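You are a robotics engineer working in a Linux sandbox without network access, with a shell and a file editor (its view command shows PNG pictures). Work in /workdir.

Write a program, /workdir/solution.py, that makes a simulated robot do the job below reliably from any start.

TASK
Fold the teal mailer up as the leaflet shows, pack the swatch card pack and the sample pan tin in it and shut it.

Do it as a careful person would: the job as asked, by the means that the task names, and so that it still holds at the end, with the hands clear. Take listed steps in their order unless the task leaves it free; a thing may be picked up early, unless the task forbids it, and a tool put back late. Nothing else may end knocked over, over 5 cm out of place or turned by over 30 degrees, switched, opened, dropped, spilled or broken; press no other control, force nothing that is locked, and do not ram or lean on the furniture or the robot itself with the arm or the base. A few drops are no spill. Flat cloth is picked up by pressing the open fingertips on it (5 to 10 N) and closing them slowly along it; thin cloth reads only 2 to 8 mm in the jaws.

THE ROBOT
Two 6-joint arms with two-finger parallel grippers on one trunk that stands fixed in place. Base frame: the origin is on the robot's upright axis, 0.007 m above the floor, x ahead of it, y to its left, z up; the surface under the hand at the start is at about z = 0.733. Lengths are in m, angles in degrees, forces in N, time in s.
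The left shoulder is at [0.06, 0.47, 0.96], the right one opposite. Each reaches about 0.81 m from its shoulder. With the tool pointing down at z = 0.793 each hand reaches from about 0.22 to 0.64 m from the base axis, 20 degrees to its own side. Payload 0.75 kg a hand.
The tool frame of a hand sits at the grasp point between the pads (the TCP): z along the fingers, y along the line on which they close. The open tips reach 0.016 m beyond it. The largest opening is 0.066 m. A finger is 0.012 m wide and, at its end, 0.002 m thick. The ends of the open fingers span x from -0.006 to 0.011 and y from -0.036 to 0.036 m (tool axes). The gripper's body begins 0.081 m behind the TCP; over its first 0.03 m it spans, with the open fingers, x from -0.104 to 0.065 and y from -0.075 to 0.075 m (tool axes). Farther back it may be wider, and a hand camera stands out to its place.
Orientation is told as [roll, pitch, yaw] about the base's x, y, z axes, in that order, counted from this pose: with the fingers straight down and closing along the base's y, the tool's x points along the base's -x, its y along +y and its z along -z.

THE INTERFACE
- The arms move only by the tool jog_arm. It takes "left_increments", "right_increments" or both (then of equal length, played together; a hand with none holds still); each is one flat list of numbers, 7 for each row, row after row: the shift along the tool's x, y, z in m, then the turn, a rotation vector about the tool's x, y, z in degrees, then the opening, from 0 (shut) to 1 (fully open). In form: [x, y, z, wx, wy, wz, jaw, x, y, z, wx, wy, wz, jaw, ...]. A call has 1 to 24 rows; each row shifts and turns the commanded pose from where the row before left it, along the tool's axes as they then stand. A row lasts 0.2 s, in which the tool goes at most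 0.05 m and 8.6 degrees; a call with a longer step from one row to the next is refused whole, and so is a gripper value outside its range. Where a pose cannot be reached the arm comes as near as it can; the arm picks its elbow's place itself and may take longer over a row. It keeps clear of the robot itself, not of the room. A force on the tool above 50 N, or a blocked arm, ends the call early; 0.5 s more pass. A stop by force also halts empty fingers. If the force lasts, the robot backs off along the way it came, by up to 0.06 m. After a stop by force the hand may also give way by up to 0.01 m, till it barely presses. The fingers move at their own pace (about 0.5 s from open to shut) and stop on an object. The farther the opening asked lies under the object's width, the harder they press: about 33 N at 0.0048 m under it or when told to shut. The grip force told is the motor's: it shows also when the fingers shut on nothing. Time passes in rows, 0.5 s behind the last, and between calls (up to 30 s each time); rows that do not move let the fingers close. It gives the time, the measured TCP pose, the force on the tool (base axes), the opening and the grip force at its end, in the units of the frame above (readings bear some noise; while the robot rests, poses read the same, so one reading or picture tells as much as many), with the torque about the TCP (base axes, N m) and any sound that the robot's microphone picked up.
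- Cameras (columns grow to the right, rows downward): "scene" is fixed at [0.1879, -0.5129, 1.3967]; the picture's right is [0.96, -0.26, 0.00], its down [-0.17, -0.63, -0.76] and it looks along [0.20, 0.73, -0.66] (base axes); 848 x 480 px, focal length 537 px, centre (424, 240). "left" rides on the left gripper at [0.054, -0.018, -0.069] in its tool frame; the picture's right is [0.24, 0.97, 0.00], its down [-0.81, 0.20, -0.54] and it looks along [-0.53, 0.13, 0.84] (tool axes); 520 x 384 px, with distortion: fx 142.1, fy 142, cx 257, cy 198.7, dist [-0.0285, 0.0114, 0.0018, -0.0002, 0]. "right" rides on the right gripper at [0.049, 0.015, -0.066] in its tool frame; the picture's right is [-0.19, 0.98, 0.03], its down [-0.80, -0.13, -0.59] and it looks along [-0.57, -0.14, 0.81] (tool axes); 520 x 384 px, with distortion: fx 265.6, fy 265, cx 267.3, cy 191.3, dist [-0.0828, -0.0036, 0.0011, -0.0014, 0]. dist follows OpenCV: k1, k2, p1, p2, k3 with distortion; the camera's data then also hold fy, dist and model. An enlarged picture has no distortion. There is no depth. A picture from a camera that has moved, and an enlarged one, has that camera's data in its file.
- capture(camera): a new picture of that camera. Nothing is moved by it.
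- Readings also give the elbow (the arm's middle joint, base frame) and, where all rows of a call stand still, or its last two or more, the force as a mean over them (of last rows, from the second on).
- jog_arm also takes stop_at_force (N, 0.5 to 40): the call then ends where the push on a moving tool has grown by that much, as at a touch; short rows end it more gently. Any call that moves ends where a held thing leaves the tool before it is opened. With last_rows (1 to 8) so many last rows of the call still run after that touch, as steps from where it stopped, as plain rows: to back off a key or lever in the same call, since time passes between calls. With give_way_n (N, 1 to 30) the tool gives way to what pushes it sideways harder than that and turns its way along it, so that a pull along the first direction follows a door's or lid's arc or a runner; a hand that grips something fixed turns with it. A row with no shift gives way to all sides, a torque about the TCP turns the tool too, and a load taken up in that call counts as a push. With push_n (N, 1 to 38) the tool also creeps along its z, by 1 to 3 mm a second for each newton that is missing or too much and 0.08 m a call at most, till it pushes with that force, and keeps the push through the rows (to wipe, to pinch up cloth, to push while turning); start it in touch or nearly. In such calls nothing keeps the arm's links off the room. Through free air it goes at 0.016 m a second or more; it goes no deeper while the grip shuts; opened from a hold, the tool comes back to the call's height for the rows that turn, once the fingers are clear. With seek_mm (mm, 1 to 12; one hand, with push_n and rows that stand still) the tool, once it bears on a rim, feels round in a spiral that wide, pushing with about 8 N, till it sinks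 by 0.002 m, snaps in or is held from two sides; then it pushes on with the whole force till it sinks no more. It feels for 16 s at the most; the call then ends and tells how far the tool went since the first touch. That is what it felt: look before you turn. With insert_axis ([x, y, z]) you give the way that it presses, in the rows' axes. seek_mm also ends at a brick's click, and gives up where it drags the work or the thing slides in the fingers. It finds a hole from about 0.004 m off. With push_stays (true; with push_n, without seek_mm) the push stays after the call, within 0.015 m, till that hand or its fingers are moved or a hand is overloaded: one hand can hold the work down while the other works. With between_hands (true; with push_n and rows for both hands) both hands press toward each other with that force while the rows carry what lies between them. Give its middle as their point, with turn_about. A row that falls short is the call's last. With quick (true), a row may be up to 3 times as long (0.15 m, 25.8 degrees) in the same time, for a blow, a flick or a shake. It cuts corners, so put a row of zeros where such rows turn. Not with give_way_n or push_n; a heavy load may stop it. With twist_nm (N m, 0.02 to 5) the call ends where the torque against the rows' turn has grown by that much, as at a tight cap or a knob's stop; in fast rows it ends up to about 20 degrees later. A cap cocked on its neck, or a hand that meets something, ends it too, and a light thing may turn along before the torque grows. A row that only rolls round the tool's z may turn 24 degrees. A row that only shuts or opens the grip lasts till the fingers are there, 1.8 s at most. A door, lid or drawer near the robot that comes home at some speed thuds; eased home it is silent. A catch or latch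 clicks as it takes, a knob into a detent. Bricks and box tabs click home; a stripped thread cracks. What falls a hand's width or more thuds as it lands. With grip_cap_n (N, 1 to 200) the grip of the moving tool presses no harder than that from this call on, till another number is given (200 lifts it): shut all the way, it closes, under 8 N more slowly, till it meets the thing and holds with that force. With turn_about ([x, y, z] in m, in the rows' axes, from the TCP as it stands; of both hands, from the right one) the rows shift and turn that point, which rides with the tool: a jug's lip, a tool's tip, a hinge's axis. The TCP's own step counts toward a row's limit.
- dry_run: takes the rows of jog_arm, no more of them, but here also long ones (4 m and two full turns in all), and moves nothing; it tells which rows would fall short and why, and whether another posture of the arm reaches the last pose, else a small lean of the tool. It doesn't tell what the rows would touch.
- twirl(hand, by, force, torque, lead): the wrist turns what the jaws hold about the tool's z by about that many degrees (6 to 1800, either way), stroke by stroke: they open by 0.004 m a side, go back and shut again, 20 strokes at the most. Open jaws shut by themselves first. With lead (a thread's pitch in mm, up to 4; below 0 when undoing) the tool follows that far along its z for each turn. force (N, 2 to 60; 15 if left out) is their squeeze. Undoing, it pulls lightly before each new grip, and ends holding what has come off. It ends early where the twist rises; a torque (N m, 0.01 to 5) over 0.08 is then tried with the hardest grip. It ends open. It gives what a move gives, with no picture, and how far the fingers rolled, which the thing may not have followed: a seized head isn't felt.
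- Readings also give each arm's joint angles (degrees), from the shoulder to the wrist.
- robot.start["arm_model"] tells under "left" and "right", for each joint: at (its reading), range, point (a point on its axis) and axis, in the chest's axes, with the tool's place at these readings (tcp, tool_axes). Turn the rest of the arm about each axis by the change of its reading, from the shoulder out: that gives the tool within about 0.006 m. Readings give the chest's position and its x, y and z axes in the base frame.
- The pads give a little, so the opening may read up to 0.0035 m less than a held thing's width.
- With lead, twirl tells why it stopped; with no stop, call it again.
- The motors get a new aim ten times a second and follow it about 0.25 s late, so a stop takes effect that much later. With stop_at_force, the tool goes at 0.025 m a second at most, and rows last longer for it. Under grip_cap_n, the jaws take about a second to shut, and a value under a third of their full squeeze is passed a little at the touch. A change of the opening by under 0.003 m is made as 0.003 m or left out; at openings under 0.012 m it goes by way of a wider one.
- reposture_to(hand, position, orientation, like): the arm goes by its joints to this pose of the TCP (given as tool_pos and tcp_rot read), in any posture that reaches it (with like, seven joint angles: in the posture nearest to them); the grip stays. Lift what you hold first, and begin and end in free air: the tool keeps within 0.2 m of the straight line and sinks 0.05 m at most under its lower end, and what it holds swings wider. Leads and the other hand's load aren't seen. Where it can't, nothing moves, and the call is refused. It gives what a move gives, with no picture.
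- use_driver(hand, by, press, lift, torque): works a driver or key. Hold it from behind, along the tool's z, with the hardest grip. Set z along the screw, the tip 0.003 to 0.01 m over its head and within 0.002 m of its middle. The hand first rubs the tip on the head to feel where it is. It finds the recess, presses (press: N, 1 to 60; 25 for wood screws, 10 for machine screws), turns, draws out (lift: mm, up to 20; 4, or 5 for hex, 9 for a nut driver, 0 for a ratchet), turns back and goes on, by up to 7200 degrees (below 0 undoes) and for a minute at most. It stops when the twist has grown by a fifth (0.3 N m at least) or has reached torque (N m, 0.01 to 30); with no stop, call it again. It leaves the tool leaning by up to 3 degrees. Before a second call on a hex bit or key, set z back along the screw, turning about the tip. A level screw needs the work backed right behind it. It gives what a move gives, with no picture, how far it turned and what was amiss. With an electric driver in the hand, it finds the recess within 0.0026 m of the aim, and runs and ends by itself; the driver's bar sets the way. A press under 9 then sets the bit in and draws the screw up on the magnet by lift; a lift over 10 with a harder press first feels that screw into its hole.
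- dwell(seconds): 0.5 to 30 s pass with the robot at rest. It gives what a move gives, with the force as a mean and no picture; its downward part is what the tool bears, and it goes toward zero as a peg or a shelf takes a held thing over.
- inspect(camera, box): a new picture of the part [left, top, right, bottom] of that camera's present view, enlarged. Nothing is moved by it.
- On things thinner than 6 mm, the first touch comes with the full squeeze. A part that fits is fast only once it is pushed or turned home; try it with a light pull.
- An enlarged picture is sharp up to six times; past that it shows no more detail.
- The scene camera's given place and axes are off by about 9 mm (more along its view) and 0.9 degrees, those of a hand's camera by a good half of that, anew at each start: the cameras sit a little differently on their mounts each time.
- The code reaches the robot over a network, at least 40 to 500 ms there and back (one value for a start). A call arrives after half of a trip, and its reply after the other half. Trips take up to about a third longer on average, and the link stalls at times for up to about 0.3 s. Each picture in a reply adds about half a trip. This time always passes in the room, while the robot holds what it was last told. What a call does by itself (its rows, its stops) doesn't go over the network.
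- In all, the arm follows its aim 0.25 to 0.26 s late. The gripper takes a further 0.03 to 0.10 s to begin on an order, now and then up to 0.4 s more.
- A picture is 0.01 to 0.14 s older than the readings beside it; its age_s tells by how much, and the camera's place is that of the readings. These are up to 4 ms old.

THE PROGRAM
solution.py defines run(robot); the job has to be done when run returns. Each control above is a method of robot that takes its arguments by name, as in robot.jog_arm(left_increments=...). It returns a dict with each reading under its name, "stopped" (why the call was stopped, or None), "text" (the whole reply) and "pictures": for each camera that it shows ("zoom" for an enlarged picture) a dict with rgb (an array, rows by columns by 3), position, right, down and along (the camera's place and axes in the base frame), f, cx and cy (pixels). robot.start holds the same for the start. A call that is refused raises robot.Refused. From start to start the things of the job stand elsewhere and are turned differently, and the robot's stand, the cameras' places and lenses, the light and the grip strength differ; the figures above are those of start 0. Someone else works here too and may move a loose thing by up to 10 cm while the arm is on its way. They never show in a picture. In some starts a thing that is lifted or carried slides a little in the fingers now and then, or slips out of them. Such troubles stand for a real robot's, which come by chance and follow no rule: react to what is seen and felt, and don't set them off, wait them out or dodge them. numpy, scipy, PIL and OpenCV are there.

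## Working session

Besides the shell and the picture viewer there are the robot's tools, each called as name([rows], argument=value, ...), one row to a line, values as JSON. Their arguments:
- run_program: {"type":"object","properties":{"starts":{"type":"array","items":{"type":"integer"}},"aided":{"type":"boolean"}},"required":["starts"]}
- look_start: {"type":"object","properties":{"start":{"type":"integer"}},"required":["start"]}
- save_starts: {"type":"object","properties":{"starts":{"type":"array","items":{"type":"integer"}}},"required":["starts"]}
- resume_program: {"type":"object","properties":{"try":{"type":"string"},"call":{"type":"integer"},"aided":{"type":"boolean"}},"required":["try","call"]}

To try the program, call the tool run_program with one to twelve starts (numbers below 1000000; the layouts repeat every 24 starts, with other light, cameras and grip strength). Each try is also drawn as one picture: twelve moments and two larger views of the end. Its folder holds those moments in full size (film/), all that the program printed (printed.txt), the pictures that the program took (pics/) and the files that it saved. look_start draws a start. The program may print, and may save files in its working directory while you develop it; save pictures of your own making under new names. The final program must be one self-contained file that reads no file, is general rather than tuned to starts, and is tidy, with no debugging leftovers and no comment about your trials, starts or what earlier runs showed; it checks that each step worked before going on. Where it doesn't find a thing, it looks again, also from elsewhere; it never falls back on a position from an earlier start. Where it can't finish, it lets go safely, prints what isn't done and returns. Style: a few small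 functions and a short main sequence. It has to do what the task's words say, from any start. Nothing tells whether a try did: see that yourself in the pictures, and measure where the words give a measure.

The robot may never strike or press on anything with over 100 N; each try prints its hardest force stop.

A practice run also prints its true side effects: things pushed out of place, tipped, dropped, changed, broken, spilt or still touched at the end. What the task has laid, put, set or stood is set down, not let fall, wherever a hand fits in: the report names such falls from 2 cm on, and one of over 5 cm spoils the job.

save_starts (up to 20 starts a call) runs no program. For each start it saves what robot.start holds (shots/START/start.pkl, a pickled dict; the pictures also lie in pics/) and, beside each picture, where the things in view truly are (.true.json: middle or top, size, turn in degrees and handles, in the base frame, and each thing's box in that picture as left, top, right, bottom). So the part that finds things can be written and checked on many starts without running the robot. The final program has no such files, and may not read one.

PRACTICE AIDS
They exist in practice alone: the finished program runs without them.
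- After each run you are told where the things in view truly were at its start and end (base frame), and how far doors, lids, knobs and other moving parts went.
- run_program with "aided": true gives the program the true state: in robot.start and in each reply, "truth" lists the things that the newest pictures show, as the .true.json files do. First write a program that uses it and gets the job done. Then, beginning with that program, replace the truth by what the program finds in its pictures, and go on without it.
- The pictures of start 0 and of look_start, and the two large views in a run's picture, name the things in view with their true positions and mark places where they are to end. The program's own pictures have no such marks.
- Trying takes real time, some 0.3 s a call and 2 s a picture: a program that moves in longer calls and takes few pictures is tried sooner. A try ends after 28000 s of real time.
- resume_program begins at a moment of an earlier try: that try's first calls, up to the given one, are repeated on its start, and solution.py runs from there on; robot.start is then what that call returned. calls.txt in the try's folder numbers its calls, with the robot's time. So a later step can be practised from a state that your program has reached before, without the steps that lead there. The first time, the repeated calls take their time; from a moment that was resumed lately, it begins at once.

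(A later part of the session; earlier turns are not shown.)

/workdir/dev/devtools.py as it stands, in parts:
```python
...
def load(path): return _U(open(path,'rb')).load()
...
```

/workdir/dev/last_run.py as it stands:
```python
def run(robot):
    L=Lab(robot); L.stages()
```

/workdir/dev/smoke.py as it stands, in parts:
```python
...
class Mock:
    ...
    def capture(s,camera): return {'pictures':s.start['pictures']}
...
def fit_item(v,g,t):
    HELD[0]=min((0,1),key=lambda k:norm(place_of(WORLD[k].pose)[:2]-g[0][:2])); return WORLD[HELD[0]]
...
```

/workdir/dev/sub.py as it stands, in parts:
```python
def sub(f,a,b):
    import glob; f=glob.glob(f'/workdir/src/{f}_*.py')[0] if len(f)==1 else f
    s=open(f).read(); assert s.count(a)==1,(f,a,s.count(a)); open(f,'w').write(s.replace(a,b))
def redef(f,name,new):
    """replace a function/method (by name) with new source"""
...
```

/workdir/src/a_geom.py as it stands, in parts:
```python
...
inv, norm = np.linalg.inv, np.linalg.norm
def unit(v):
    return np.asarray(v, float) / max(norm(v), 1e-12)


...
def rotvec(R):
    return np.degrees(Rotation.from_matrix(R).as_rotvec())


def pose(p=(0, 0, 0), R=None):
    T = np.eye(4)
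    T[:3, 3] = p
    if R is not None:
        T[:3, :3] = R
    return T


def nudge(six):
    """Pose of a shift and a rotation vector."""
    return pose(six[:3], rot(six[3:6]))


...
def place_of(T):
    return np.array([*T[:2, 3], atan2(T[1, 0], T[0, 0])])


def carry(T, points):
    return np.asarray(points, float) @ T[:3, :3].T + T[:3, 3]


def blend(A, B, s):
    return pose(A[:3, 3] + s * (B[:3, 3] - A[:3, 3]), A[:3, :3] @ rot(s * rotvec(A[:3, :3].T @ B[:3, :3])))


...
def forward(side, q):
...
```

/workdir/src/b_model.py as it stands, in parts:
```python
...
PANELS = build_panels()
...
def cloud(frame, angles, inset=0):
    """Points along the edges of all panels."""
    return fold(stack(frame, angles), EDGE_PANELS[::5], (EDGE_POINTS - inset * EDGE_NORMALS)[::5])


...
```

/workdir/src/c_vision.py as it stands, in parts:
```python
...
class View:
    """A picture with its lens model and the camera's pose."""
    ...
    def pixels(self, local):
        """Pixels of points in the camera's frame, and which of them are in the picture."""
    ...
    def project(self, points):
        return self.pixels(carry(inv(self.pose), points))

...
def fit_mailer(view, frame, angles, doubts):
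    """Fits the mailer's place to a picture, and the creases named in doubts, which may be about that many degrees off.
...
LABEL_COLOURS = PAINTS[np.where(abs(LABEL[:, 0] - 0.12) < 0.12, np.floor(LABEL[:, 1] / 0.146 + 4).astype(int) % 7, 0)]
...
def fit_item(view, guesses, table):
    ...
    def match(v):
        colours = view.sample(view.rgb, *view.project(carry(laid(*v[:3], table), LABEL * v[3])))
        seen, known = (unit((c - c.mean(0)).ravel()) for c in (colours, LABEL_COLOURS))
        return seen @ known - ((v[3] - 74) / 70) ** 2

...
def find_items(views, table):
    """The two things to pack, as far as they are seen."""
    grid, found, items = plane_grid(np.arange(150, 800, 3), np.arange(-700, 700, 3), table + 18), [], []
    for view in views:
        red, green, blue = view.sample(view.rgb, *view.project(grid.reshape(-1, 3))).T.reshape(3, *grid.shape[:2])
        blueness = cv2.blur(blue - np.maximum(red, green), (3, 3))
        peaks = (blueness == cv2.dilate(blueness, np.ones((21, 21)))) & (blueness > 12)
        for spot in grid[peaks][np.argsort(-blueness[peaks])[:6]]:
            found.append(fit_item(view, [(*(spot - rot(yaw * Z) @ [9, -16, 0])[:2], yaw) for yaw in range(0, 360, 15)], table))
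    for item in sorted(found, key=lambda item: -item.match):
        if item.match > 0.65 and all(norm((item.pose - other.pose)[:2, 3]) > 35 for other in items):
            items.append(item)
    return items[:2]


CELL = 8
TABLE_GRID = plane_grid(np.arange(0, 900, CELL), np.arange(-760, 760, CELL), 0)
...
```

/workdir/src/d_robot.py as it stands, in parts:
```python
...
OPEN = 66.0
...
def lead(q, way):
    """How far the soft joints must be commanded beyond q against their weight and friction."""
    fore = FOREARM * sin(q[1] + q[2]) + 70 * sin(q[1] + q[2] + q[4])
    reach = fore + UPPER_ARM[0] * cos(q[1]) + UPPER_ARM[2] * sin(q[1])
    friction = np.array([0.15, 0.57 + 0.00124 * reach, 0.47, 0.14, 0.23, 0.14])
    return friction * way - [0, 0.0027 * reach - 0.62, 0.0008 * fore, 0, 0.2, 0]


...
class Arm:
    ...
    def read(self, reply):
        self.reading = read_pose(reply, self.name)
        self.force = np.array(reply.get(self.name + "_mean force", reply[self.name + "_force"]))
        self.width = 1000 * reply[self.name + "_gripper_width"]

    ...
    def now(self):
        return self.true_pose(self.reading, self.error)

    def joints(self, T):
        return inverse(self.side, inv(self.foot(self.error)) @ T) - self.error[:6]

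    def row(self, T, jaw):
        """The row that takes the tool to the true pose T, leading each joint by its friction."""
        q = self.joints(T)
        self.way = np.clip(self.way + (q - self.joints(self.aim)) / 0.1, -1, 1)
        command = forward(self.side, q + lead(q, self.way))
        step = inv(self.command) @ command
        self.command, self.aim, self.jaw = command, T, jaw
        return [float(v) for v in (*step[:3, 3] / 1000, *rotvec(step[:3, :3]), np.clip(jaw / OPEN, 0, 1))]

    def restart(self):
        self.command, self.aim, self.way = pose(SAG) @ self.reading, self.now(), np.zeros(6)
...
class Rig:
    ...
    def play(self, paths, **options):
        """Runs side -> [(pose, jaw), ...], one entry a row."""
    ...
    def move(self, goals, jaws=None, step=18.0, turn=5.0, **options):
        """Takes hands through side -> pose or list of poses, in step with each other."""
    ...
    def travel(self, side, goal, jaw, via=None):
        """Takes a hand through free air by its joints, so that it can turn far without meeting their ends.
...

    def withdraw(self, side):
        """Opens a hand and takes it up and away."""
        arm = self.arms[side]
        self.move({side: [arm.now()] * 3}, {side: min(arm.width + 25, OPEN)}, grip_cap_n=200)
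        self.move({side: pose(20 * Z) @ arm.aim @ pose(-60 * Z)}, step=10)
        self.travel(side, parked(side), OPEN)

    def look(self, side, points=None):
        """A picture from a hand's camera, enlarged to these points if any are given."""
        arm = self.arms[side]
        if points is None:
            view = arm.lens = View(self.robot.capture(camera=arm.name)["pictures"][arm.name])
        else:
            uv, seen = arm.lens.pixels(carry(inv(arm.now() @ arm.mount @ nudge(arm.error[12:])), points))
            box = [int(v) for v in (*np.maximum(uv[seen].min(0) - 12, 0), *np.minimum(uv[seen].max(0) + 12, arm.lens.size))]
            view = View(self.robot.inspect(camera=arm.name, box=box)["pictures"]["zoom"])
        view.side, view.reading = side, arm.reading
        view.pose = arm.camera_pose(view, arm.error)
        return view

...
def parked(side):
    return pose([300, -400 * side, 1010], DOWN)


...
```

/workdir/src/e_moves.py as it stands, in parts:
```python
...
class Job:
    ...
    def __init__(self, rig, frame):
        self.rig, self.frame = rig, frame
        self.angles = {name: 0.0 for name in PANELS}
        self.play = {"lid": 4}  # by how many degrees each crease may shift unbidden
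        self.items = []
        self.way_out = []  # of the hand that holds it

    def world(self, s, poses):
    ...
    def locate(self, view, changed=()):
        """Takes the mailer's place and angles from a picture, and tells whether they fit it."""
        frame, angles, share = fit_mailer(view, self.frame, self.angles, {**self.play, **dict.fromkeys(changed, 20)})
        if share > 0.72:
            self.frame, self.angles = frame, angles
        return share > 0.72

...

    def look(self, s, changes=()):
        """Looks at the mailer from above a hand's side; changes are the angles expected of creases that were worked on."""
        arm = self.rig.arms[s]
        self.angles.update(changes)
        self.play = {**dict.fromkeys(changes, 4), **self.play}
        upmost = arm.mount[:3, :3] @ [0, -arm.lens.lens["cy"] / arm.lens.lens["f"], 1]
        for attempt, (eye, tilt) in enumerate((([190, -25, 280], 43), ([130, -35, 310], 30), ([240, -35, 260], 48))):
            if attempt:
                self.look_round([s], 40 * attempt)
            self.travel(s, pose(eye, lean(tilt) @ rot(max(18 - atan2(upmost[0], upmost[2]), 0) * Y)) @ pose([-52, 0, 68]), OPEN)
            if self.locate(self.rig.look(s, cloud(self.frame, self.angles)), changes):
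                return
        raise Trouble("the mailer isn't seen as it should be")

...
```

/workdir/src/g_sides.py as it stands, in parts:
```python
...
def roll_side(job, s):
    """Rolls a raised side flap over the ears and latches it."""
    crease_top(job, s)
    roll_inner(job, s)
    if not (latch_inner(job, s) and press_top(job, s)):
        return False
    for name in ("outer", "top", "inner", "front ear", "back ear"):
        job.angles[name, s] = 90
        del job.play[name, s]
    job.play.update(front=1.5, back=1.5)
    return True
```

```bash
cd /workdir && cut -c1-150 runs/064_start6/steps.txt; cut -c1-130 runs/064_start9/steps.txt | head -20
```

```text
CK fold_walls 32 t84
45 set_out round [423 0 -146] err [1 2 0] [390 -285 125]89 [585 252 -121]85
70 set_out round [424 1 -146] err [0 1 0] [466 -295 -135]86 [585 252 -121]85
74 drag R q90
129 set_out round [424 2 -146] err [0 1 0] [467 -295 -136]87 [585 252 -121]85
133 drag R q92
165 set_out round [381 -12 -91] err [1 3 0] [465 -295 -135]86 [585 252 -121]85
175 hold_flat L q92
202 start_wall L q90 back=42 Lbe=27
220 set_out round [384 -10 -91] err [2 1 0] [466 -295 -135]86 [585 252 -121]85
232 hold_flat L q91 lid=0(-4)
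259 start_wall L q92 front=33 lid=-0(-4) Lfe=29
278 overbend_wall L q87 front=87 lid=-0(-4) Rfe=-12 Lfe=-4
297 overbend_wall L q90 back=86 Rbe=-11 Lbe=-4
307 fold_ear L q89 back=72 Lbe=83
317 fold_ear L q90 front=75 Lfe=84
CK fold_sides 323 t880
325 hold_front L q91
334 hold_front R q90 front=89
344 fold_ear R q91 back=68 Rbe=84
354 fold_ear R q92 Rfe=89
364 stand_back_wall R q90 back=86
389 raise_side R q91 d [-2 1 0] Rout=51 Rinn=17
 !! 411 heard: click
417 latch_inner R q89 Rbe=89(-4) Rout=90 Rtop=80(+4) Rinn=99(-6)
424 press_top R q90 Rbe=89(-4) Rtop=94 Rinn=85(+7) Lbe=83(+4)
431 hold_front R q90 d [-1 2 0]
442 hold_front L q93 back=89
464 raise_side L q82 Lout=50(+4) Linn=24(-4)
 !! 487 heard: click
493 latch_inner L q89 Lfe=89(-4) Lbe=89(-4) Lout=90 Ltop=82(+9) Linn=98
501 press_top L q90 d [2 0 0] Lfe=89(-4) Lbe=89(-4) Ltop=94(-3) Linn=85(+3)
CK pack 507 t1534
520 pack round [405 -10 -91] err [2 12 1] [465 -295 -135]86 [585 252 -121]85
523 pack R q84 d [-2 2 1]
546 pack round [403 -8 -88] err [0 10 4] [585 252 -121]85 [459 -357 -134]85
548 pack R q88 d [-1 2 1]
587 pack round [401 -7 -89] err [-1 9 3] [404 32 80]85 [585 252 -122]85
590 pack R q87 d [-2 2 1]
630 pack round [399 -6 -89] err [-1 6 2] [404 36 80]85 [400 -28 -90]84
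CK crease_lid 631 t1791
634 hold_front L q89
644 hold_front R q91
659 fold_tuck R q92 tuck=63
669 fold_wing R q91 d [-2 1 1] Rwin=87
676 hold_front R q89
685 hold_front L q91
698 fold_wing L q88 Lwin=88
CK shut_lid 705 t2070
708 shut_lid R q84 Rwin=70(+18)
730 shut_lid L q32 d [-12 24 28] lid=7(+35) tuck=62(+13) Rwin=70(+18)
739 run round [403 -75 -93] err [-3 11 10] [394 -98 -101]84
742 shut_lid L q80 Rwin=70(+18)
END 743 t2191 real2292
CK fold_walls 35 t106
48 set_out round [314 32 -107] err [-1 1 0] [442 251 -85]85
61 set_out round [314 32 -107] err [-1 1 0] [442 251 -85]85
74 set_out round [314 32 -107] err [-1 1 0] [442 251 -85]85 [211 -364 178]66
100 set_out round [314 30 -107] err [1 1 0] [474 328 1]82
113 set_out round [315 32 -107] err [-2 2 0] [472 328 1]82
126 set_out round [315 31 -107] err [-1 2 0] [472 328 1]82 [211 -364 178]66
129 drag L q90
157 set_out round [325 -12 -98] err [1 1 0] [473 328 0]83
170 set_out round [324 -12 -98] err [1 0 0] [472 328 1]82
183 set_out round [325 -11 -98] err [0 1 0] [474 329 1]83 [210 -364 178]66
186 drag R q90
242 set_out round [334 8 -99] err [1 1 0] [474 328 0]83
255 set_out round [334 9 -99] err [0 1 0] [472 328 1]82
268 set_out round [334 9 -99] err [0 1 0] [472 328 1]82 [212 -364 178]65
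272 drag L q92
301 set_out round [333 -13 -95] err [0 0 0] [473 328 0]82
314 set_out round [334 -13 -95] err [0 1 0] [473 327 1]83
327 set_out round [334 -12 -95] err [-1 1 0] [472 328 1]82 [211 -364 178]66
331 drag R q86
```

```bash
cd /workdir && grep -v '^#' runs/064_start6/log.txt | awk '$1>=667 && $1<=728' | cut -c1-150 | awk '$1>=706 || /=/'
```

```text
693 L(-39 30 115) e(-4 2 0) F(-7 -5 4) w0 box(1 4 1 y-2 t1) Lwin=150 back=91 lid=-2
695 L(-137 44 115) e(0 0 1) F(-2 -7 4) w0 box(0 4 1 y-2 t1) Lwin=88
697 L(-128 9 213) e(-2 1 2) F(-3 -7 0) w66 box(0 4 1 y-1 t1) lid=-0
704 R(240 -10 110) e(0 -2 1) F(-3 4 -3) w66 box(4 0 0 y-1 t0) Rwin=70
706 [shut_lid] L(-240 -10 110) e(0 0 0) F(4 8 -2) w0 box(4 0 0 y-1 t0) 
707 R(127 5 212) e(-1 0 0) F(3 -7 -1) w66 box(4 0 0 y-1 t0) 
709 [lower_lid] R(3 53 195) e(0 0 1) F(8 -6 -1) w0 box(1 -1 0 y0 t0) 
710 R(3 44 177) e(1 -1 1) F(-10 7 0) w0 box(1 -1 0 y0 t0) 
712 R(3 -45 104) e(0 -1 -3) F(-2 1 2) w0 box(1 -1 1 y0 t0) lid=8 tuck=67
713 L(-3 15 132) e(-2 1 2) F(-8 -9 1) w0 box(65 -10 1 y-8 t0) Lwin=94 lid=10
714 L(-3 -2 105) e(0 -2 -1) F(8 10 -3) w0 box(66 -11 1 y-8 t0) Lwin=98 lid=11
715 L(-3 -7 97) e(0 0 1) F(7 9 -3) w0 box(66 -11 1 y-8 t0) 
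716 R(3 -57 124) e(1 0 -3) F(-6 1 -4) w0 box(66 -11 1 y-8 t0) 
717 [tuck_in] R(3 -76 113) e(1 0 -3) F(0 1 2) w0 box(66 -11 1 y-8 t0) 
718 R(3 -35 78) e(-1 0 -2) F(7 -3 2) w0 box(66 -11 1 y-8 t0) 
719 R(3 -37 72) e(0 1 -2) F(-1 1 4) w0 L(-3 -10 92) e(0 0 1) F(2 2 0) w0 box(66 -11 1 y-8 t0) 
720 R(3 -39 68) e(2 0 -3) F(-2 1 1) w0 L(-3 -13 86) e(0 0 -1) F(0 2 3) w0 box(66 -11 1 y-8 t0) Lwin=96
721 R(3 -41 67) e(2 -1 -5) F(1 0 2) w0 L(-3 -15 80) e(0 -1 0) F(1 2 2) w0 box(66 -11 1 y-8 t0) Lwin=94
722 R(43 -81 127) e(0 0 -3) F(-7 2 -4) w0 box(66 -11 1 y-8 t0) 
723 L(-3 -18 56) e(1 -1 1) F(-1 1 5) w0 box(66 -11 1 y-8 t0) Lwin=88
725 L(-3 -18 106) e(2 0 -2) F(1 2 -4) w0 box(65 -8 1 y-10 t0) Lwin=94 lid=6
727 [shut_lid] R(240 -10 110) e(0 0 0) F(-2 4 -3) w0 box(65 -7 1 y-10 t0) 
```

```bash
cd /workdir && for n in 1 5 6 8 9 11; do echo == $n; grep -v '^#' runs/064_start$n/log.txt | grep -B2 -E 'L\(-76 -?76 38\)' | grep -v '^--' | sed 's/w66.*t[0-9])//' | paste - - - | cut -c1-170 | head -4; done
```

```text
== 1
458 L(-86 76 6) e(-9 2 1) F(-19 -18 10)  	459 L(-86 76 11) e(-8 4 -3) F(-3 5 -5)  	460 L(-76 76 38) e(-9 4 0) F(-10 -8 2)  Lbe=39
518 L(-86 -76 7) e(-10 2 1) F(-26 -13 20)  	519 L(-86 -76 12) e(-8 2 -3) F(-6 0 -4)  	520 L(-76 -76 38) e(-4 2 2) F(-5 -1 -1)  Lfe=46 front=-0
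530 L(-86 -76 6) e(-10 2 1) F(-26 -15 21)  	531 L(-86 -76 11) e(-1 2 -1) F(-1 0 -4)  	532 L(-76 -76 38) e(0 2 0) F(-3 -2 -6)  Lfe=46 Rfe=2 Rout=2
541 L(-86 -76 7) e(-7 1 1) F(-20 -12 13)  	542 L(-86 -76 12) e(0 0 1) F(-1 -1 -5)  Lfe=24	543 L(-76 -76 38) e(0 1 2) F(-3 -2 -4)  Lfe=46 Rout=3
== 5
235 L(-86 76 7) e(-8 3 2) F(-17 -14 9)  	236 L(-86 76 12) e(-7 6 -1) F(-6 0 -5)  Lbe=3	237 L(-76 76 38) e(-6 6 3) F(-5 -2 -2)  Lbe=42 Rbe=1 Rfe=1
328 L(-86 -76 7) e(-12 0 1) F(-27 -14 22)  	329 L(-86 -76 12) e(-7 1 -3) F(-11 -3 -5)  	330 L(-76 -76 38) e(-8 1 1) F(-13 -5 2)  Lfe=40 front=0
== 6
184 L(-86 76 7) e(-9 1 1) F(-20 -18 11)  	185 L(-86 76 12) e(-8 7 -1) F(-5 1 -4)  	186 L(-76 76 38) e(-10 7 -2) F(-9 -3 0)  Lbe=37
240 L(-86 -76 7) e(-9 1 1) F(-25 -10 17)  	241 L(-86 -76 12) e(-9 0 -3) F(-15 -5 -2)  	242 L(-76 -76 38) e(-12 0 -3) F(-17 -6 3)  Lfe=34 front=0
== 8
127 L(-86 76 6) e(-7 5 2) F(-13 -9 7)  	128 L(-86 76 11) e(-6 7 0) F(-3 3 -5)  Lbe=4	129 L(-76 76 38) e(-6 7 1) F(-5 0 -2)  Lbe=39 Rbe=1
141 L(-86 76 6) e(-1 -1 2) F(-8 -8 3)  	142 L(-86 76 11) e(1 2 2) F(6 7 -4)  Lbe=21	143 L(-76 76 38) e(-2 1 -1) F(-3 -1 -4)  Lbe=39 Rfe=2 Rout=2
155 L(-86 76 6) e(-3 3 2) F(-10 -8 4)  	156 L(-86 76 11) e(2 2 2) F(3 3 -6)  Lbe=20	157 L(-76 76 38) e(-2 2 -2) F(-3 -1 -5)  Lbe=38 Rout=2
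169 L(-86 76 6) e(-4 4 2) F(-12 -9 7)  	170 L(-86 76 11) e(2 1 0) F(3 3 -5)  Lbe=19	171 L(-76 76 38) e(-2 1 -2) F(-1 -2 -6)  Lbe=37 Rout=3
== 9
496 L(-86 76 8) e(-7 6 2) F(-12 -6 6)  	497 L(-86 76 13) e(-5 8 2) F(3 10 -4)  Lbe=6	498 L(-76 76 38) e(1 2 2) F(0 -1 -4)  Lbe=-0
505 L(-86 76 8) e(-5 5 2) F(-11 -7 4)  	506 L(-86 76 13) e(-5 6 0) F(-3 3 -4)  Lbe=4	507 L(-76 76 38) e(1 1 3) F(-1 -1 -5)  Lbe=-0
514 L(-86 76 8) e(-4 2 2) F(-11 -8 4)  	515 L(-86 76 13) e(-3 6 2) F(-2 4 -5)  Lbe=5	516 L(-76 76 38) e(1 1 3) F(-1 -1 -5)  Lbe=-0
524 L(-86 76 11) e(0 0 2) F(-6 -7 2)  	525 L(-86 76 16) e(2 2 4) F(1 3 -4)  	526 L(-76 76 38) e(0 2 3) F(-2 0 -4)  
== 11
218 L(-86 76 6) e(-7 3 2) F(-15 -11 9)  	219 L(-86 76 11) e(-5 6 -1) F(1 5 -5)  Lbe=3	220 L(-76 76 38) e(-6 6 -1) F(-5 1 -3)  Lbe=38
230 L(-86 76 6) e(-1 1 2) F(-8 -8 2)  	231 L(-86 76 11) e(0 2 1) F(3 6 -4)  Lbe=18	232 L(-76 76 38) e(-1 1 0) F(-1 0 -5)  Lbe=45
242 L(-86 76 6) e(-3 5 2) F(-10 -8 4)  	243 L(-86 76 11) e(2 3 2) F(6 8 -6)  Lbe=22	244 L(-76 76 38) e(-2 2 -2) F(-1 1 -5)  Lbe=42
254 L(-86 76 6) e(0 1 4) F(-7 -7 3)  	255 L(-86 76 11) e(2 3 4) F(3 6 -5)  Lbe=22	256 L(-76 76 38) e(-2 2 0) F(-1 0 -6)  Lbe=43
```

```bash
cd /workdir && grep -v '^#' runs/064_start6/log.txt | awk '$1>=523 && $1<=535' | cut -c1-110; grep -v '^#' runs/064_start6/log.txt | awk '$1>=699 && $1<=704' | cut -c1-110; cat dev/audit.py; cat dev/env.py dev/coll.py; cat dev/smoke.py dev/sub.py
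```

```text
524 R(396 -88 255) e(2 2 1) F(-2 6 1) w66 box(2 -2 0 y-1 t0) 
526 [pick] R(288 79 75) e(-2 -2 -1) F(4 -6 2) w66 box(2 -2 0 y-1 t0) 
527 R(288 79 40) e(-1 -2 0) F(-2 1 3) w66 box(2 -2 0 y-1 t0) 
528 R(288 79 40) e(1 1 -1) F(-1 2 3) w66 box(2 -2 0 y-1 t0) 
529 R(288 79 40) e(1 2 0) F(-1 2 3) w66 box(2 -2 0 y-1 t0) 
530 R(288 79 40) e(0 0 -1) F(-1 1 3) w66 box(2 -2 0 y-1 t0) 
532 R(288 79 47) e(0 -2 -1) F(0 0 -4) w66 box(2 -2 0 y-1 t0) 
534 [look_for_items] R(396 -88 255) e(-1 0 2) F(-3 6 2) w66 box(2 -2 0 y-1 t0) 
535 L(-403 -107 255) e(-1 0 0) F(2 6 2) w66 box(2 -2 0 y-1 t0) 
699 [let_go] R(10 -53 37) e(1 1 1) F(0 0 -5) w2 box(3 0 2 y-1 t1) 
700 R(10 -53 37) e(1 1 1) F(-1 1 -4) w50 box(4 0 0 y-1 t0) 
701 R(10 -75 75) e(1 0 2) F(-7 3 -3) w50 box(4 0 0 y-1 t0) 
704 R(240 -10 110) e(0 -2 1) F(-3 4 -3) w66 box(4 0 0 y-1 t0) Rwin=70
# worst clearances of each call of a traced run (or of the smoke run: argument 's')
import sys; exec(open('/workdir/dev/env.py').read())
d='/tmp/smoke' if sys.argv[1:2]==['s'] else sys.argv[1] if sys.argv[1:] else sorted(glob.glob('/workdir/runs/*'))[-1]
f=open(d+'/moves.pkl','rb'); last=None
while True:
    try: n,paths,hands,(B1,A1),(B2,A2)=pickle.load(f)
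    except EOFError: break
    N=max(map(len,paths.values()))
    for h,p in paths.items():
        c={}
        for k in list(range(N-1,-1,-4)):
            u=(k+1)/N; get=lambda h:paths[h][min(k,len(paths[h])-1)] if h in paths else hands[h]
            for key,v in clearances(h,*get(h),blend(B1,B2,u),{a:round(A1.get(a,0)*(1-u)+u*A2[a]) for a in A2},get(-h)).items():
                if not(key[0] in('f+','f-') and key[1]!='other' and v>-3): c[key]=min(v,c.get(key,99))
        w=worst(c,3,7); names=''.join(x for x in w if x.isalpha())
        if w and names!=last: print(n,'RL'[h<0],w)
        last=names
import glob
for _f in sorted(glob.glob('/workdir/src/[a-y]_*.py'))+['/workdir/dev/devtools.py','/workdir/dev/coll.py']: exec(compile(open(_f).read(),_f,'exec'))
B0=pose([385,0,742],rot(-90*Z))
def at(p,R,tip=(2.6,0,16),B=B0): return B@pose(p,R)@pose(-np.array(tip,float))
# clearance model (dev only): needs a_geom, b_model
from scipy.spatial import ConvexHull
from scipy.optimize import minimize
def _box(lo,hi): return np.array([[x,y,z] for x in(lo[0],hi[0]) for y in(lo[1],hi[1]) for z in(lo[2],hi[2])],float)
# the finger from 20 mm behind its tip on
_FING=np.array([[x,y,z] for z,xs,ys in((-4,(-9.6,11.9),(1.5,10)),(-36,(-21,18.5),(4,23)),(-53,(-27.5,27),(6,26)),(-74,(-20,20),(6,26))) for x in xs for y in ys],float)
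_PARTS={'rail':_box((-20,-75,-105),(20,75,-74)),'body':_box((-40,-25,-135),(20,25,-86)),'d405':_box((-112,-22,-139),(-40,22,-94)),'cam':_box((20,-30,-100),(63,30,-73)),
 'wrist':np.array([[35*cos(a),35*sin(a),z] for a in range(0,360,45) for z in(-135,-225)]),'f+':_FING,'f-':_FING*[1,-1,1]}
_HULL={k:ConvexHull(v) for k,v in _PARTS.items()}
_EQ={k:np.unique(h.equations.round(5),axis=0) for k,h in _HULL.items()}
_SURF={k:np.unique(np.vstack([np.linspace(h.points[t[i]],h.points[t[i-1]],6) for t in h.simplices for i in range(3)]).round(1),axis=0) for k,h in _HULL.items()}
def _sh(k,jaw): return {'f+':.5,'f-':-.5}.get(k,0)*jaw*Y
def _grid(o):
    g=np.stack(np.meshgrid(*[np.arange(a+2,b,9) for a,b in zip(o.min(0),o.max(0))]),-1).reshape(-1,2)
    g=np.vstack([g[inside(o,g)],o,rim_samples(o,5)[0][:,:2]]); return np.c_[g,np.full(len(g),1.5)]
_PP={k:_grid(v[3]) for k,v in PANELS.items()}
_NAMES=list(_PP); _CUT=np.cumsum([0]+[len(_PP[n]) for n in _NAMES])[:-1]; _CACHE={}
def _cloud(angles):
    key=tuple(sorted((nm(k),round(float(v),1)) for k,v in angles.items()))
    if key not in _CACHE:
        P=panel_poses(angles); _CACHE[key]=np.vstack([carry(P[n],_PP[n]) for n in _NAMES])
    return _CACHE[key]
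def forearm(side,T):
    q=inverse(side,T); R=rot(side*q[0]*Z)@rot(q[1]*Y); e=shoulder(side)+R@UPPER_ARM
    return np.linspace(e,T[:3,3]-WRIST_TO_TCP*T[:3,2],8)
def clearances(side,T,jaw,B,angles,other=None):
    out={}; Ti=inv(T); pts=carry(Ti@B,_cloud(angles))
    if other: op=carry(Ti@other[0],np.vstack([v+_sh(k,other[1]) for k,v in _SURF.items()]))
    for k,E in _EQ.items():
        d=np.minimum.reduceat((E[:,:3]@(pts-_sh(k,jaw)).T+E[:,3:]).max(0),_CUT)-1.5
        for n,v in zip(_NAMES,d): out[k,nm(n)]=v
        w=carry(T,_SURF[k]+_sh(k,jaw)); out[k,'table']=w[:,2].min()-B[2,3]; out[k,'platform']=np.maximum(w[:,0]-173,w[:,2]-833).min()
        if other: out[k,'other']=(E[:,:3]@(op-_sh(k,jaw)).T+E[:,3:]).max(0).min()
    out['arm','mailer']=norm(carry(Ti,forearm(side,T))[:,None]-pts[::9],axis=2).min()-35
    q=inverse(side,T)
    for n,v in(('q1',69-q[1]),('q2',q[2]-25),('q3',170-abs(q[3])),('q4lo',q[4]-8),('q4hi',124-q[4]),('q5',173-abs(q[5]))): out['joint',n]=v
    return out
def worst(c,n=3,lim=12): return ' '.join(f'{a}/{b}={v:.0f}' for (a,b),v in sorted(c.items(),key=lambda t:t[1]*wt(t[0]))[:n] if v*wt((a,b))<lim)
def wt(k): return 4 if k[0] in('f+','f-') and k[1]!='other' else 1.5 if k[0]=='joint' else 1
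def margin(c): return min(v*wt(k) for k,v in c.items())
def W(s,T,B=None): return Job(None,B0 if B is None else B).world(s,T)[0]
def search(states,ranges,n=250,top=3,cap=25,seed=0):
    """states(v) -> [(side, world pose, jaw, B, angles, other)]; prints the v with the most clearance"""
    rng=np.random.default_rng(seed); lo,hi=np.array(ranges,float).T
    def f(v):
        m=np.array([min(margin(clearances(*s)),cap) for s in states(np.clip(v,lo,hi))]); return -(m.min()+.1*m.mean())
    c=sorted(rng.uniform(lo,hi,(n,len(lo))),key=f); res=[]; used=[]
    for v in c:
        if any((abs(v-u)<.25*(hi-lo)+1e-6).all() for u in used): continue
        used.append(v); r=minimize(f,v,method='Nelder-Mead',options=dict(maxfev=40*len(v),initial_simplex=np.vstack([v,v+np.diag(.08*(hi-lo)+1e-3)])))
        v=np.clip(r.x,lo,hi); print(v.round(),f'{-r.fun/1.1:.0f}',' | '.join(worst(clearances(*s),2,20) for s in states(v)))
        if len(used)>=top: break
# kinematic stand-in for the robot: catches typos, over-long rows and joint limits before a real try
import io,contextlib,sys,traceback
exec(compile(open('solution.py').read(),'solution.py','exec'))
class Mock:
    class Refused(Exception): pass
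    def __init__(s):
        s.start=pickle.load(open('/workdir/shots/23/start.pkl','rb')); s.start['truth']=json.load(open('/workdir/shots/23/pics/000_scene.true.json'))['things']
        s.T={h:read_pose(s.start,h) for h in('left','right')}; s.w={h:.066 for h in s.T}; s.warn={}; s.n=0; s.cap=200
    def mock(s,rig):
        s.T={a.name:a.command for a in rig.arms.values()}
    def jog_arm(s,**k):
        r=dict(s.start); r['truth']=None; s.n+=1; s.cap=k.get('grip_cap_n',s.cap); w=who().split(':')[0]
        for h,sd in(('left',-1),('right',1)):
            for row in np.reshape(k.get(h+'_increments',[]),(-1,7)):
                assert norm(row[:3])<=.05 and norm(row[3:6])<=8.6,(s.n,h,row)
                s.T[h]=s.T[h]@nudge(np.r_[row[:3]*1000,row[3:6]]); s.w[h]=max(row[6]*.066,.045*(s.cap==14))
                q=inverse(sd,s.T[h])
                if q[1]>69 or q[2]<14 or abs(q[3])>172 or not 8<q[4]<124 or abs(q[5])>173: s.warn[who(),h[0]]=q.round()
            a=TRACE.rig.arms[sd]; T=forward(sd,a.joints(a.aim)); r[h+'_tool_pos']=T[:3,3]/1000; r[h+'_tcp_rot']=Rotation.from_matrix(T[:3,:3]@DOWN).as_euler('xyz',degrees=True); r[h+'_gripper_width']=s.w[h]
        return r
    def dwell(s,**k): return s.jog_arm()
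    def dry_run(s,**k): return {'text':'every row is in reach'}
    def capture(s,camera): return {'pictures':s.start['pictures']}
    def inspect(s,camera,box): return {'pictures':{'zoom':s.start['pictures'][camera]}}
os.makedirs('/tmp/smoke',exist_ok=True); os.chdir('/tmp/smoke'); os.system('rm -f *; cp /workdir/solution.py .'); m=Mock()
Rig.touch=lambda s,side,goal,depth=0:(s.move({side:goal}),goal)[1]
MOCK=True; Rig.settle=lambda s,side,goal,within=0:s.move({side:goal})
_le=lift_edge
def lift_edge(*a,**k):
    h=Job.hand; Job.hand=lambda j,s:pose(20*X)@h(j,s); _le(*a,**k); Job.hand=h
_restore=restore
def restore(path,spy):
    spy.truth={}; return _restore(path,spy)
def survey(rig): return laid(400,30,-130,731)
_pr=probe; NP=[0]
def probe(*a): _pr(*a); NP[0]-=3; return NP[0]
WORLD=[Item(.8,laid(420,-330,10,731),75),Item(.8,laid(450,380,30,731),70)]; HELD=[0]
def search_mailer(*a): return TRACE.job.frame
def find_items(*a): return list(WORLD)
def fit_item(v,g,t):
    HELD[0]=min((0,1),key=lambda k:norm(place_of(WORLD[k].pose)[:2]-g[0][:2])); return WORLD[HELD[0]]
def table_top(v,t,c): return (TABLE_GRID[...,0]>200)&(TABLE_GRID[...,0]<700)&(abs(TABLE_GRID[...,1])<600)
_sd=set_down
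def set_down(job,s,T,*a): _sd(job,s,T,*a); WORLD[HELD[0]]=WORLD[HELD[0]]._replace(pose=T@inv(CLASP))
try:
    with contextlib.redirect_stdout(io.StringIO()): run(m)
    print('smoke ok',m.n,*[f'\n  {k} {v}' for k,v in list(m.warn.items())[:8]])
except Exception: print(traceback.format_exc()[-1200:])
def sub(f,a,b):
    import glob; f=glob.glob(f'/workdir/src/{f}_*.py')[0] if len(f)==1 else f
    s=open(f).read(); assert s.count(a)==1,(f,a,s.count(a)); open(f,'w').write(s.replace(a,b))
def redef(f,name,new):
    """replace a function/method (by name) with new source"""
    import glob,ast; f=glob.glob(f'/workdir/src/{f}_*.py')[0] if len(f)==1 else f
    s=open(f).read(); L=s.split('\n'); n=[x for x in ast.walk(ast.parse(s)) if isinstance(x,(ast.FunctionDef,ast.ClassDef)) and x.name==name]; assert len(n)==1,(f,name,len(n))
    a,b=n[0].lineno-1,n[0].end_lineno
    if not new:
        while b<len(L) and not L[b].strip(): b+=1
    L[a:b]=new.strip('\n').split('\n') if new else []; open(f,'w').write('\n'.join(L))
```

```bash
cd /workdir && time python3 dev/audit.py runs/064_start6 | cut -c1-110 | grep -E '=-|=[0-2]( |$)' | head -60
```

```text
195 start_wall:945 L f+/Lbe=-4
249 start_wall:942 L f+/Lfe=-4
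267 overbend_wall:963 L f+/Lfe=-3
268 overbend_wall:964 L f+/Lfe=-5 rail/Linn=1 rail/table=5
272 overbend_wall:967 L f+/Lfe=-5 rail/Linn=7
287 overbend_wall:963 L f-/Lbe=-4
288 overbend_wall:964 L rail/Linn=1 rail/table=5
358 stand_back_wall:1000 R rail/Rwin=0
359 stand_back_wall:1001 R f-/Rwin=-10 rail/Rwin=-1 cam/Rwin=4
403 roll_inner:1046 R f-/Rout=-7 f-/Rtop=-7 f+/Rinn=-7
404 latch_inner:1052 R f+/front=-3
406 latch_inner:1054 R f+/front=-5 f+/Rinn=-4
412 latch_inner:1063 R f-/Rout=-5 f+/front=-4 f-/Rtop=-3
477 roll_inner:1045 L d405/tuck=-4
478 roll_inner:1046 L f+/Lout=-6 f-/Linn=-5 f+/Ltop=-5
479 latch_inner:1052 L f-/front=-5
481 latch_inner:1054 L f-/front=-5 f+/Lout=-5 f+/Ltop=-3
484 latch_inner:1060 L f-/front=-6 f+/Lout=-5
487 latch_inner:1060 L f-/front=-9 f+/Lout=-5 cam/Lout=6
488 latch_inner:1063 L f-/front=-7 f+/Lout=-6 f+/Ltop=-5
652 fold_tuck:1121 R f+/tuck=-5
704 let_go:1430 R f+/Rwin=-5
712 lower_lid:1144 R f-/tuck=-7 f+/tuck=-6
real	0m2.015s
user	0m2.044s
sys	0m0.081s
```

```bash
cd /workdir && grep -v '^#' runs/054_start23/log.txt | tail -19 | cut -c1-150; grep -v '^#' runs/064_start6/log.txt | awk '($1>=402 && $1<=413) || ($1>=477 && $1<=489)' | cut -c1-130
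```

```text
490 R(3 52 195) e(0 -2 -0) F(8 -6 -1) w0 box(0 -0 0 y0 t0) 
491 R(3 43 177) e(-1 0 -1) F(-12 8 0) w0 box(0 -0 0 y0 t0) 
492 R(3 43 177) e(0 0 -1) F(-11 9 1) w0 box(0 -0 0 y0 t0) 
494 R(3 -45 103) e(-1 2 3) F(-3 1 5) w0 box(-1 -0 0 y0 t0) back=91 lid=58 tuck=78
496 L(-3 15 132) e(-0 -0 -0) F(-7 -10 0) w0 box(-1 -0 0 y0 t0) 
497 L(-3 -2 105) e(2 1 3) F(7 10 -3) w0 box(-1 -0 0 y0 t0) 
498 L(-3 -7 97) e(1 1 2) F(6 10 -1) w0 box(-1 -0 0 y0 t0) 
499 R(3 -57 123) e(0 1 -1) F(-8 4 -4) w0 box(-1 -0 0 y0 t0) tuck=68
500 R(3 -76 111) e(-1 1 -1) F(-0 1 3) w0 box(-1 -0 0 y0 t0) 
501 R(3 -35 78) e(-4 -6 -2) F(8 -7 3) w0 box(-2 3 0 y-1 t0) tuck=114
502 R(3 -37 72) e(-3 -4 -1) F(-2 -3 3) w0 L(-3 -10 92) e(1 2 3) F(4 7 2) w0 box(-2 4 0 y-1 t0) lid=63
503 R(3 -39 68) e(-3 -4 -2) F(-3 -2 3) w0 L(-3 -13 86) e(1 3 4) F(3 6 4) w0 box(-2 4 0 y-1 t0) lid=67
504 R(3 -41 67) e(-3 -4 -3) F(3 -3 3) w0 L(-3 -15 80) e(1 3 4) F(4 6 4) w0 box(-2 4 0 y-1 t0) lid=71 tuck=109
505 R(43 -81 127) e(-0 -0 -1) F(-8 2 -4) w0 box(-2 4 1 y-1 t0) tuck=103
506 L(-3 -18 56) e(1 1 4) F(1 3 7) w0 box(-2 4 0 y-1 t0) lid=92 tuck=88
508 L(-3 -18 106) e(1 -1 1) F(-2 -2 -4) w0 box(-2 4 0 y-1 t0) 
510 R(240 -10 110) e(0 -1 0) F(-2 4 -3) w0 box(-2 4 0 y-1 t0) 
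512 L(-160 -35 205) e(-1 1 3) F(-1 -1 -5) w66 box(-2 4 0 y-1 t0) 
515 R(160 -35 205) e(-1 1 1) F(-1 2 -4) w66 box(0 0 0 y0 t0) 
402 R(75 5 29) e(0 0 0) F(1 -2 6) w20 box(1 0 0 y0 t0) Rinn=70 Rout=90 Rtop=91
403 R(79 0 17) e(-3 6 12) F(6 -3 20) w18 box(1 0 0 y0 t0) Rinn=78 Rtop=85
404 [latch_inner] R(78 0 11) e(-4 3 5) F(7 -5 8) w22 box(1 0 0 y0 t0) Rinn=77 Rtop=87
405 R(79 0 11) e(-4 3 4) F(-4 3 2) w25 box(1 1 1 y0 t0) Rout=89
406 R(80 0 11) e(0 5 4) F(-3 2 0) w9 box(0 2 1 y0 t0) Rinn=110 Rtop=69
407 R(80 0 11) e(0 5 4) F(-3 3 0) w8 box(0 2 1 y0 t0) Rtop=71
408 R(80 0 11) e(0 5 4) F(-3 3 0) w9 box(0 2 1 y0 t0) 
409 R(80 0 7) e(0 5 8) F(11 -6 17) w9 box(0 2 1 y0 t0) 
410 R(80 0 3) e(-1 6 12) F(20 -11 22) w9 box(0 3 1 y0 t0) Rinn=107 Rout=90 Rtop=73 front=87
411 R(80 0 -1) e(-1 8 12) F(19 -9 19) w10 box(0 3 1 y0 t0) Rinn=100 Rtop=80 heard: click
412 R(80 0 11) e(1 4 -1) F(-4 5 -6) w9 box(2 0 1 y0 t0) back=88
413 R(80 0 11) e(2 2 -1) F(-4 4 -4) w30 box(3 -1 1 y-1 t0) 
477 L(-75 0 17) e(1 3 10) F(2 -1 13) w22 box(-2 0 0 y-1 t0) Linn=59 Lout=90 Ltop=99
478 L(-79 0 17) e(2 3 11) F(7 4 3) w17 box(-2 0 0 y-1 t0) Linn=83 Ltop=82
479 [latch_inner] L(-78 0 11) e(3 1 7) F(-6 -3 8) w24 box(-2 0 1 y-1 t0) Linn=74 Lout=89 Ltop=89
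480 L(-79 0 11) e(4 1 7) F(7 3 4) w24 box(-2 0 1 y-1 t0) 
481 L(-80 0 11) e(-1 1 6) F(6 3 0) w10 box(-2 0 0 y-1 t0) Linn=109 Lout=90 Ltop=69
482 L(-80 0 11) e(-1 1 7) F(2 1 2) w8 box(-2 0 0 y-1 t0) Ltop=71
483 L(-80 0 11) e(-1 1 7) F(1 2 0) w9 box(-2 0 1 y-1 t0) 
484 L(-80 0 7) e(-1 1 11) F(-11 -10 18) w9 box(-2 0 0 y-1 t0) 
485 L(-80 0 3) e(-1 2 14) F(-13 -13 23) w9 box(-2 0 0 y-1 t0) Linn=104 Ltop=76
486 L(-80 0 -1) e(-1 3 18) F(-19 -16 27) w9 box(-2 0 0 y-1 t0) Linn=101 Ltop=79
487 L(-80 0 -5) e(-1 7 13) F(-13 -8 17) w9 box(-2 0 0 y-1 t0) Linn=99 Ltop=82 heard: click
488 L(-80 0 11) e(-4 1 -3) F(9 8 -8) w9 box(-3 -2 1 y1 t0) 
489 L(-80 0 11) e(-4 0 -1) F(7 6 -6) w30 box(-3 -2 1 y1 t0) 
```

```bash
cd /workdir && cat > /tmp/v9.py <<'E'
exec(open('/workdir/dev/env.py').read())
f=open('runs/064_start9/over.pkl','rb'); d=pickle.load(f); ims=[]
print([ (place_of(T).round(),s) for T,s in d['items']])
for lens,P,side in d['views']:
    v=View(lens); v.pose=P; im=np.ascontiguousarray(lens['rgb'][...,::-1]).copy()
    for T,_ in d['items']:
        uv,seen=v.project(T[None,:3,3]+[0,0,18])
        if seen[0]: cv2.circle(im,tuple(uv[0].astype(int)),30,(0,0,255),1); print(side,uv[0].round(),round(fit_item(v,[place_of(T),place_of(T)+[0,0,180]],d['frame'][2,3]).match,2))
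    ims.append(cv2.resize(im,(390,288)))
ims.append(ims[0]*0)
cv2.imwrite('/tmp/v9.png',np.vstack([np.hstack(ims[:4]),np.hstack(ims[4:8])]))
E
python3 /tmp/v9.py
```

```text
[(array([ 211., -365.,   -3.]), (np.float64(47.0), np.float64(71.0), np.float64(16.0))), (array([440., 251.,  93.]), (np.float64(43.0), np.float64(68.0), np.float64(19.0)))]
0 [570. 293.] 0.6
0 [282. 187.] 0.85
-1 [256. 112.] 0.83
1 [96. 19.] 0.54
-1 [247. 167.] 0.82
1 [152. 112.] 0.54
-1 [240. 220.] 0.85
```

View /tmp/v9.png

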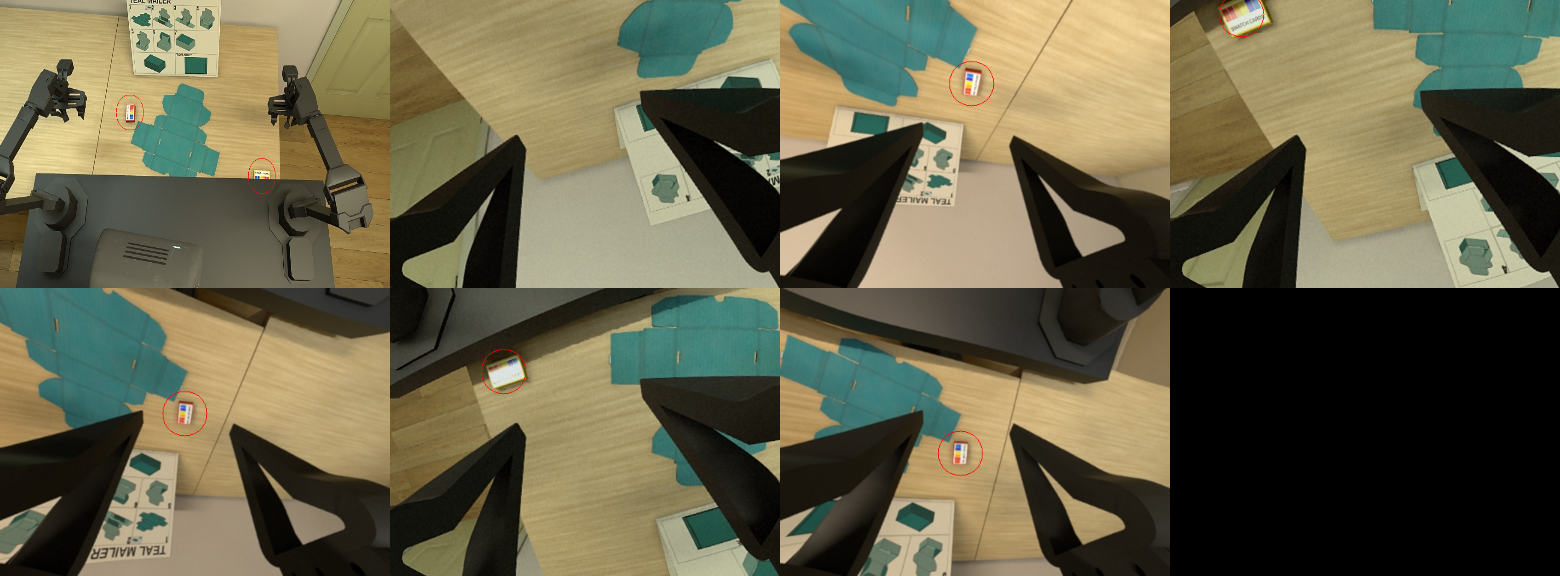

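```bash
cd /workdir && cat > dev/t_items.py <<'E'
exec(open('/workdir/dev/env.py').read())
import sys
src=open('/workdir/src/c_vision.py').read()
a=src.index('def fit_item'); b=src.index('CELL = 8'); src=src[a:b].replace('item.match > 0.65','item.match > 0').replace('items[:2]','items')
variants={'raw':src,
 'chroma':src.replace("for c in (colours, LABEL_COLOURS))","for c in (c/(c.max(1,keepdims=True)+15) for c in (colours, LABEL_COLOURS)))"),
 'half':src.replace("for c in (colours, LABEL_COLOURS))","for c in (c/(c.max(1,keepdims=True)+100) for c in (colours, LABEL_COLOURS)))")}
D=[]
for n in range(12):
    f=open(f'runs/064_start{n}/over.pkl','rb'); L=[]
    while True:
        try: L.append(pickle.load(f))
        except EOFError: break
    D+=[(n,L[0])]+[(n,d) for d in (L[-3:-1] if n in(6,9) else [])]
for name,s in variants.items():
    exec(s); out=[]
    for n,d in D:
        V=[]
        for lens,P,side in d['views']: v=View(lens); v.pose=P; V.append(v)
        I=find_items(V,d['frame'][2,3]); m=[]; err=0
        for T,_ in d['items']:
            c=[i for i in I if norm((i.pose-T)[:2,3])<15]; m.append(c[0].match if c else 0); err=max(err,norm((c[0].pose-T)[:2,3]) if c else 0)
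        fl=[i.match for i in I if all(norm((i.pose-T)[:2,3])>=15 for T,_ in d['items'])]
        out.append(f'{n}:{100*min(m):.0f}/{100*max(fl,default=0):.0f}/{err:.0f}')
    print(name,*out)
E
time python3 dev/t_items.py
```

```text
raw 0:85/0/1 1:86/0/1 2:80/0/1 3:86/0/3 4:86/0/7 5:82/0/2 6:85/0/3 6:85/0/3 6:84/0/4 7:83/0/2 8:87/36/3 9:60/0/2 9:60/0/4 9:60/0/3 10:86/0/3 11:85/0/3
chroma 0:86/0/4 1:88/0/1 2:79/0/1 3:87/0/2 4:86/0/4 5:85/0/2 6:89/0/3 6:89/0/2 6:86/0/4 7:86/0/2 8:87/0/3 9:81/0/2 9:81/0/3 9:81/0/3 10:89/0/2 11:87/0/4
half 0:86/0/5 1:88/0/1 2:79/0/1 3:87/0/3 4:87/0/4 5:85/0/2 6:89/0/3 6:89/0/3 6:86/0/4 7:87/0/2 8:88/44/3 9:71/0/2 9:71/0/3 9:71/0/3 10:89/0/3 11:87/0/4
real	0m22.440s
user	0m37.904s
sys	0m0.523s
```

```bash
cd /workdir && cp -r src /tmp/src_064 && python3 - <<'E'
exec(open('dev/sub.py').read())
sub('c',"""        seen, known = (unit((c - c.mean(0)).ravel()) for c in (colours, LABEL_COLOURS))
""","""        hues = [c / (c.max(1, keepdims=True) + 15) for c in (colours, LABEL_COLOURS)]
        seen, known = (unit((hue - hue.mean(0)).ravel()) for hue in hues)
""")
redef('d','row','''
    def row(self, T, jaw):
        """The row that takes the tool to the true pose T, leading each joint by its friction."""
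        q = self.joints(T)
        self.way = np.clip(self.way + (q - self.joints(self.aim)) / 0.1, -1, 1)
        step = inv(self.command) @ forward(self.side, q + lead(q, self.way))
        step = blend(np.eye(4), step, 1 / max(1, norm(step[:3, 3]) / 49, norm(rotvec(step[:3, :3])) / 8.5))
        self.command, self.aim, self.jaw = self.command @ step, T, jaw
        return [float(v) for v in (*step[:3, 3] / 1000, *rotvec(step[:3, :3]), np.clip(jaw / OPEN, 0, 1))]
''')
redef('d','withdraw','''
    def withdraw(self, side):
        """Lets go of what a hand pinches, draws it back and parks it."""
        arm = self.arms[side]
        self.move({side: [arm.now()] * 3}, {side: min(arm.width + 20, OPEN) if arm.width > 1 else 0}, grip_cap_n=200)
        if arm.aim[2, 3] < 930:
            self.move({side: pose(40 * Z) @ arm.aim @ pose(-60 * Z)}, step=10)
        self.travel(side, parked(side), OPEN)
''')
sub('d',"""        if points is None:
            view = arm.lens = View(self.robot.capture(camera=arm.name)["pictures"][arm.name])
        else:
            uv, seen = arm.lens.pixels(carry(inv(arm.now() @ arm.mount @ nudge(arm.error[12:])), points))
            box""","""        uv, seen = arm.lens.pixels(carry(inv(arm.now() @ arm.mount @ nudge(arm.error[12:])), np.reshape(points, (-1, 3))))
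        if not seen.any():
            view = arm.lens = View(self.robot.capture(camera=arm.name)["pictures"][arm.name])
        else:
            box""")
sub('d',"def look(self, side, points=None):","def look(self, side, points=()):")
sub('d',"""        self.play = {"lid": 4}  # by how many degrees each crease may shift unbidden
        self.items = []
        self.way_out = []  # of the hand that holds it
""","""        self.bent, self.latched = ["lid"], ["base"]  # creases that may shift unbidden, and those that can't
        self.items = []
        self.origin = None  # where the hand took the thing that it carries
        self.holder, self.way_out = 0, []  # the side of the hand that holds the mailer, and its way off it
""")
sub('d',"{**self.play, **dict.fromkeys(changed, 20)})","doubts)")
sub('d','''        frame, angles, share = fit_mailer(''','''        doubts = {name: 20 if name in changed else 4 for name in (*self.bent, *changed) if name not in self.latched}
        frame, angles, share = fit_mailer(''')
sub('d',"""        self.play = {**dict.fromkeys(changes, 4), **self.play}
""","""        self.bent += changes
""")
sub('d',"def look(self, s, changes=()):","def look(self, s, changes=(), unsure=False):")
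sub('d',"cloud(self.frame, self.angles)), changes):","cloud(self.frame, self.angles)), PANELS if unsure or attempt else changes):")
sub('g',"""        job.angles[name, s] = 90
        del job.play[name, s]
    job.play.update(front=1.5, back=1.5)
    return True
""","""        job.angles[name, s] = 90
        job.latched.append((name, s))
    return True
""")
open('src/e_moves.py','w').write(open('src/e_moves.py').read()) 
import subprocess; print(subprocess.run('grep -n "^def \|^class " src/d_robot.py src/e_moves.py',shell=True,capture_output=True,text=True).stdout)
E
```

```text
<stdin>:60: SyntaxWarning: invalid escape sequence '\|'
Traceback (most recent call last):
  File "<stdin>", line 35, in <module>
  File "<string>", line 3, in sub
AssertionError: ('/workdir/src/d_robot.py', '        self.play = {"lid": 4}  # by how many degrees each crease may shift unbidden\n        self.items = []\n        self.way_out = []  # of the hand that holds it\n', 0)
```

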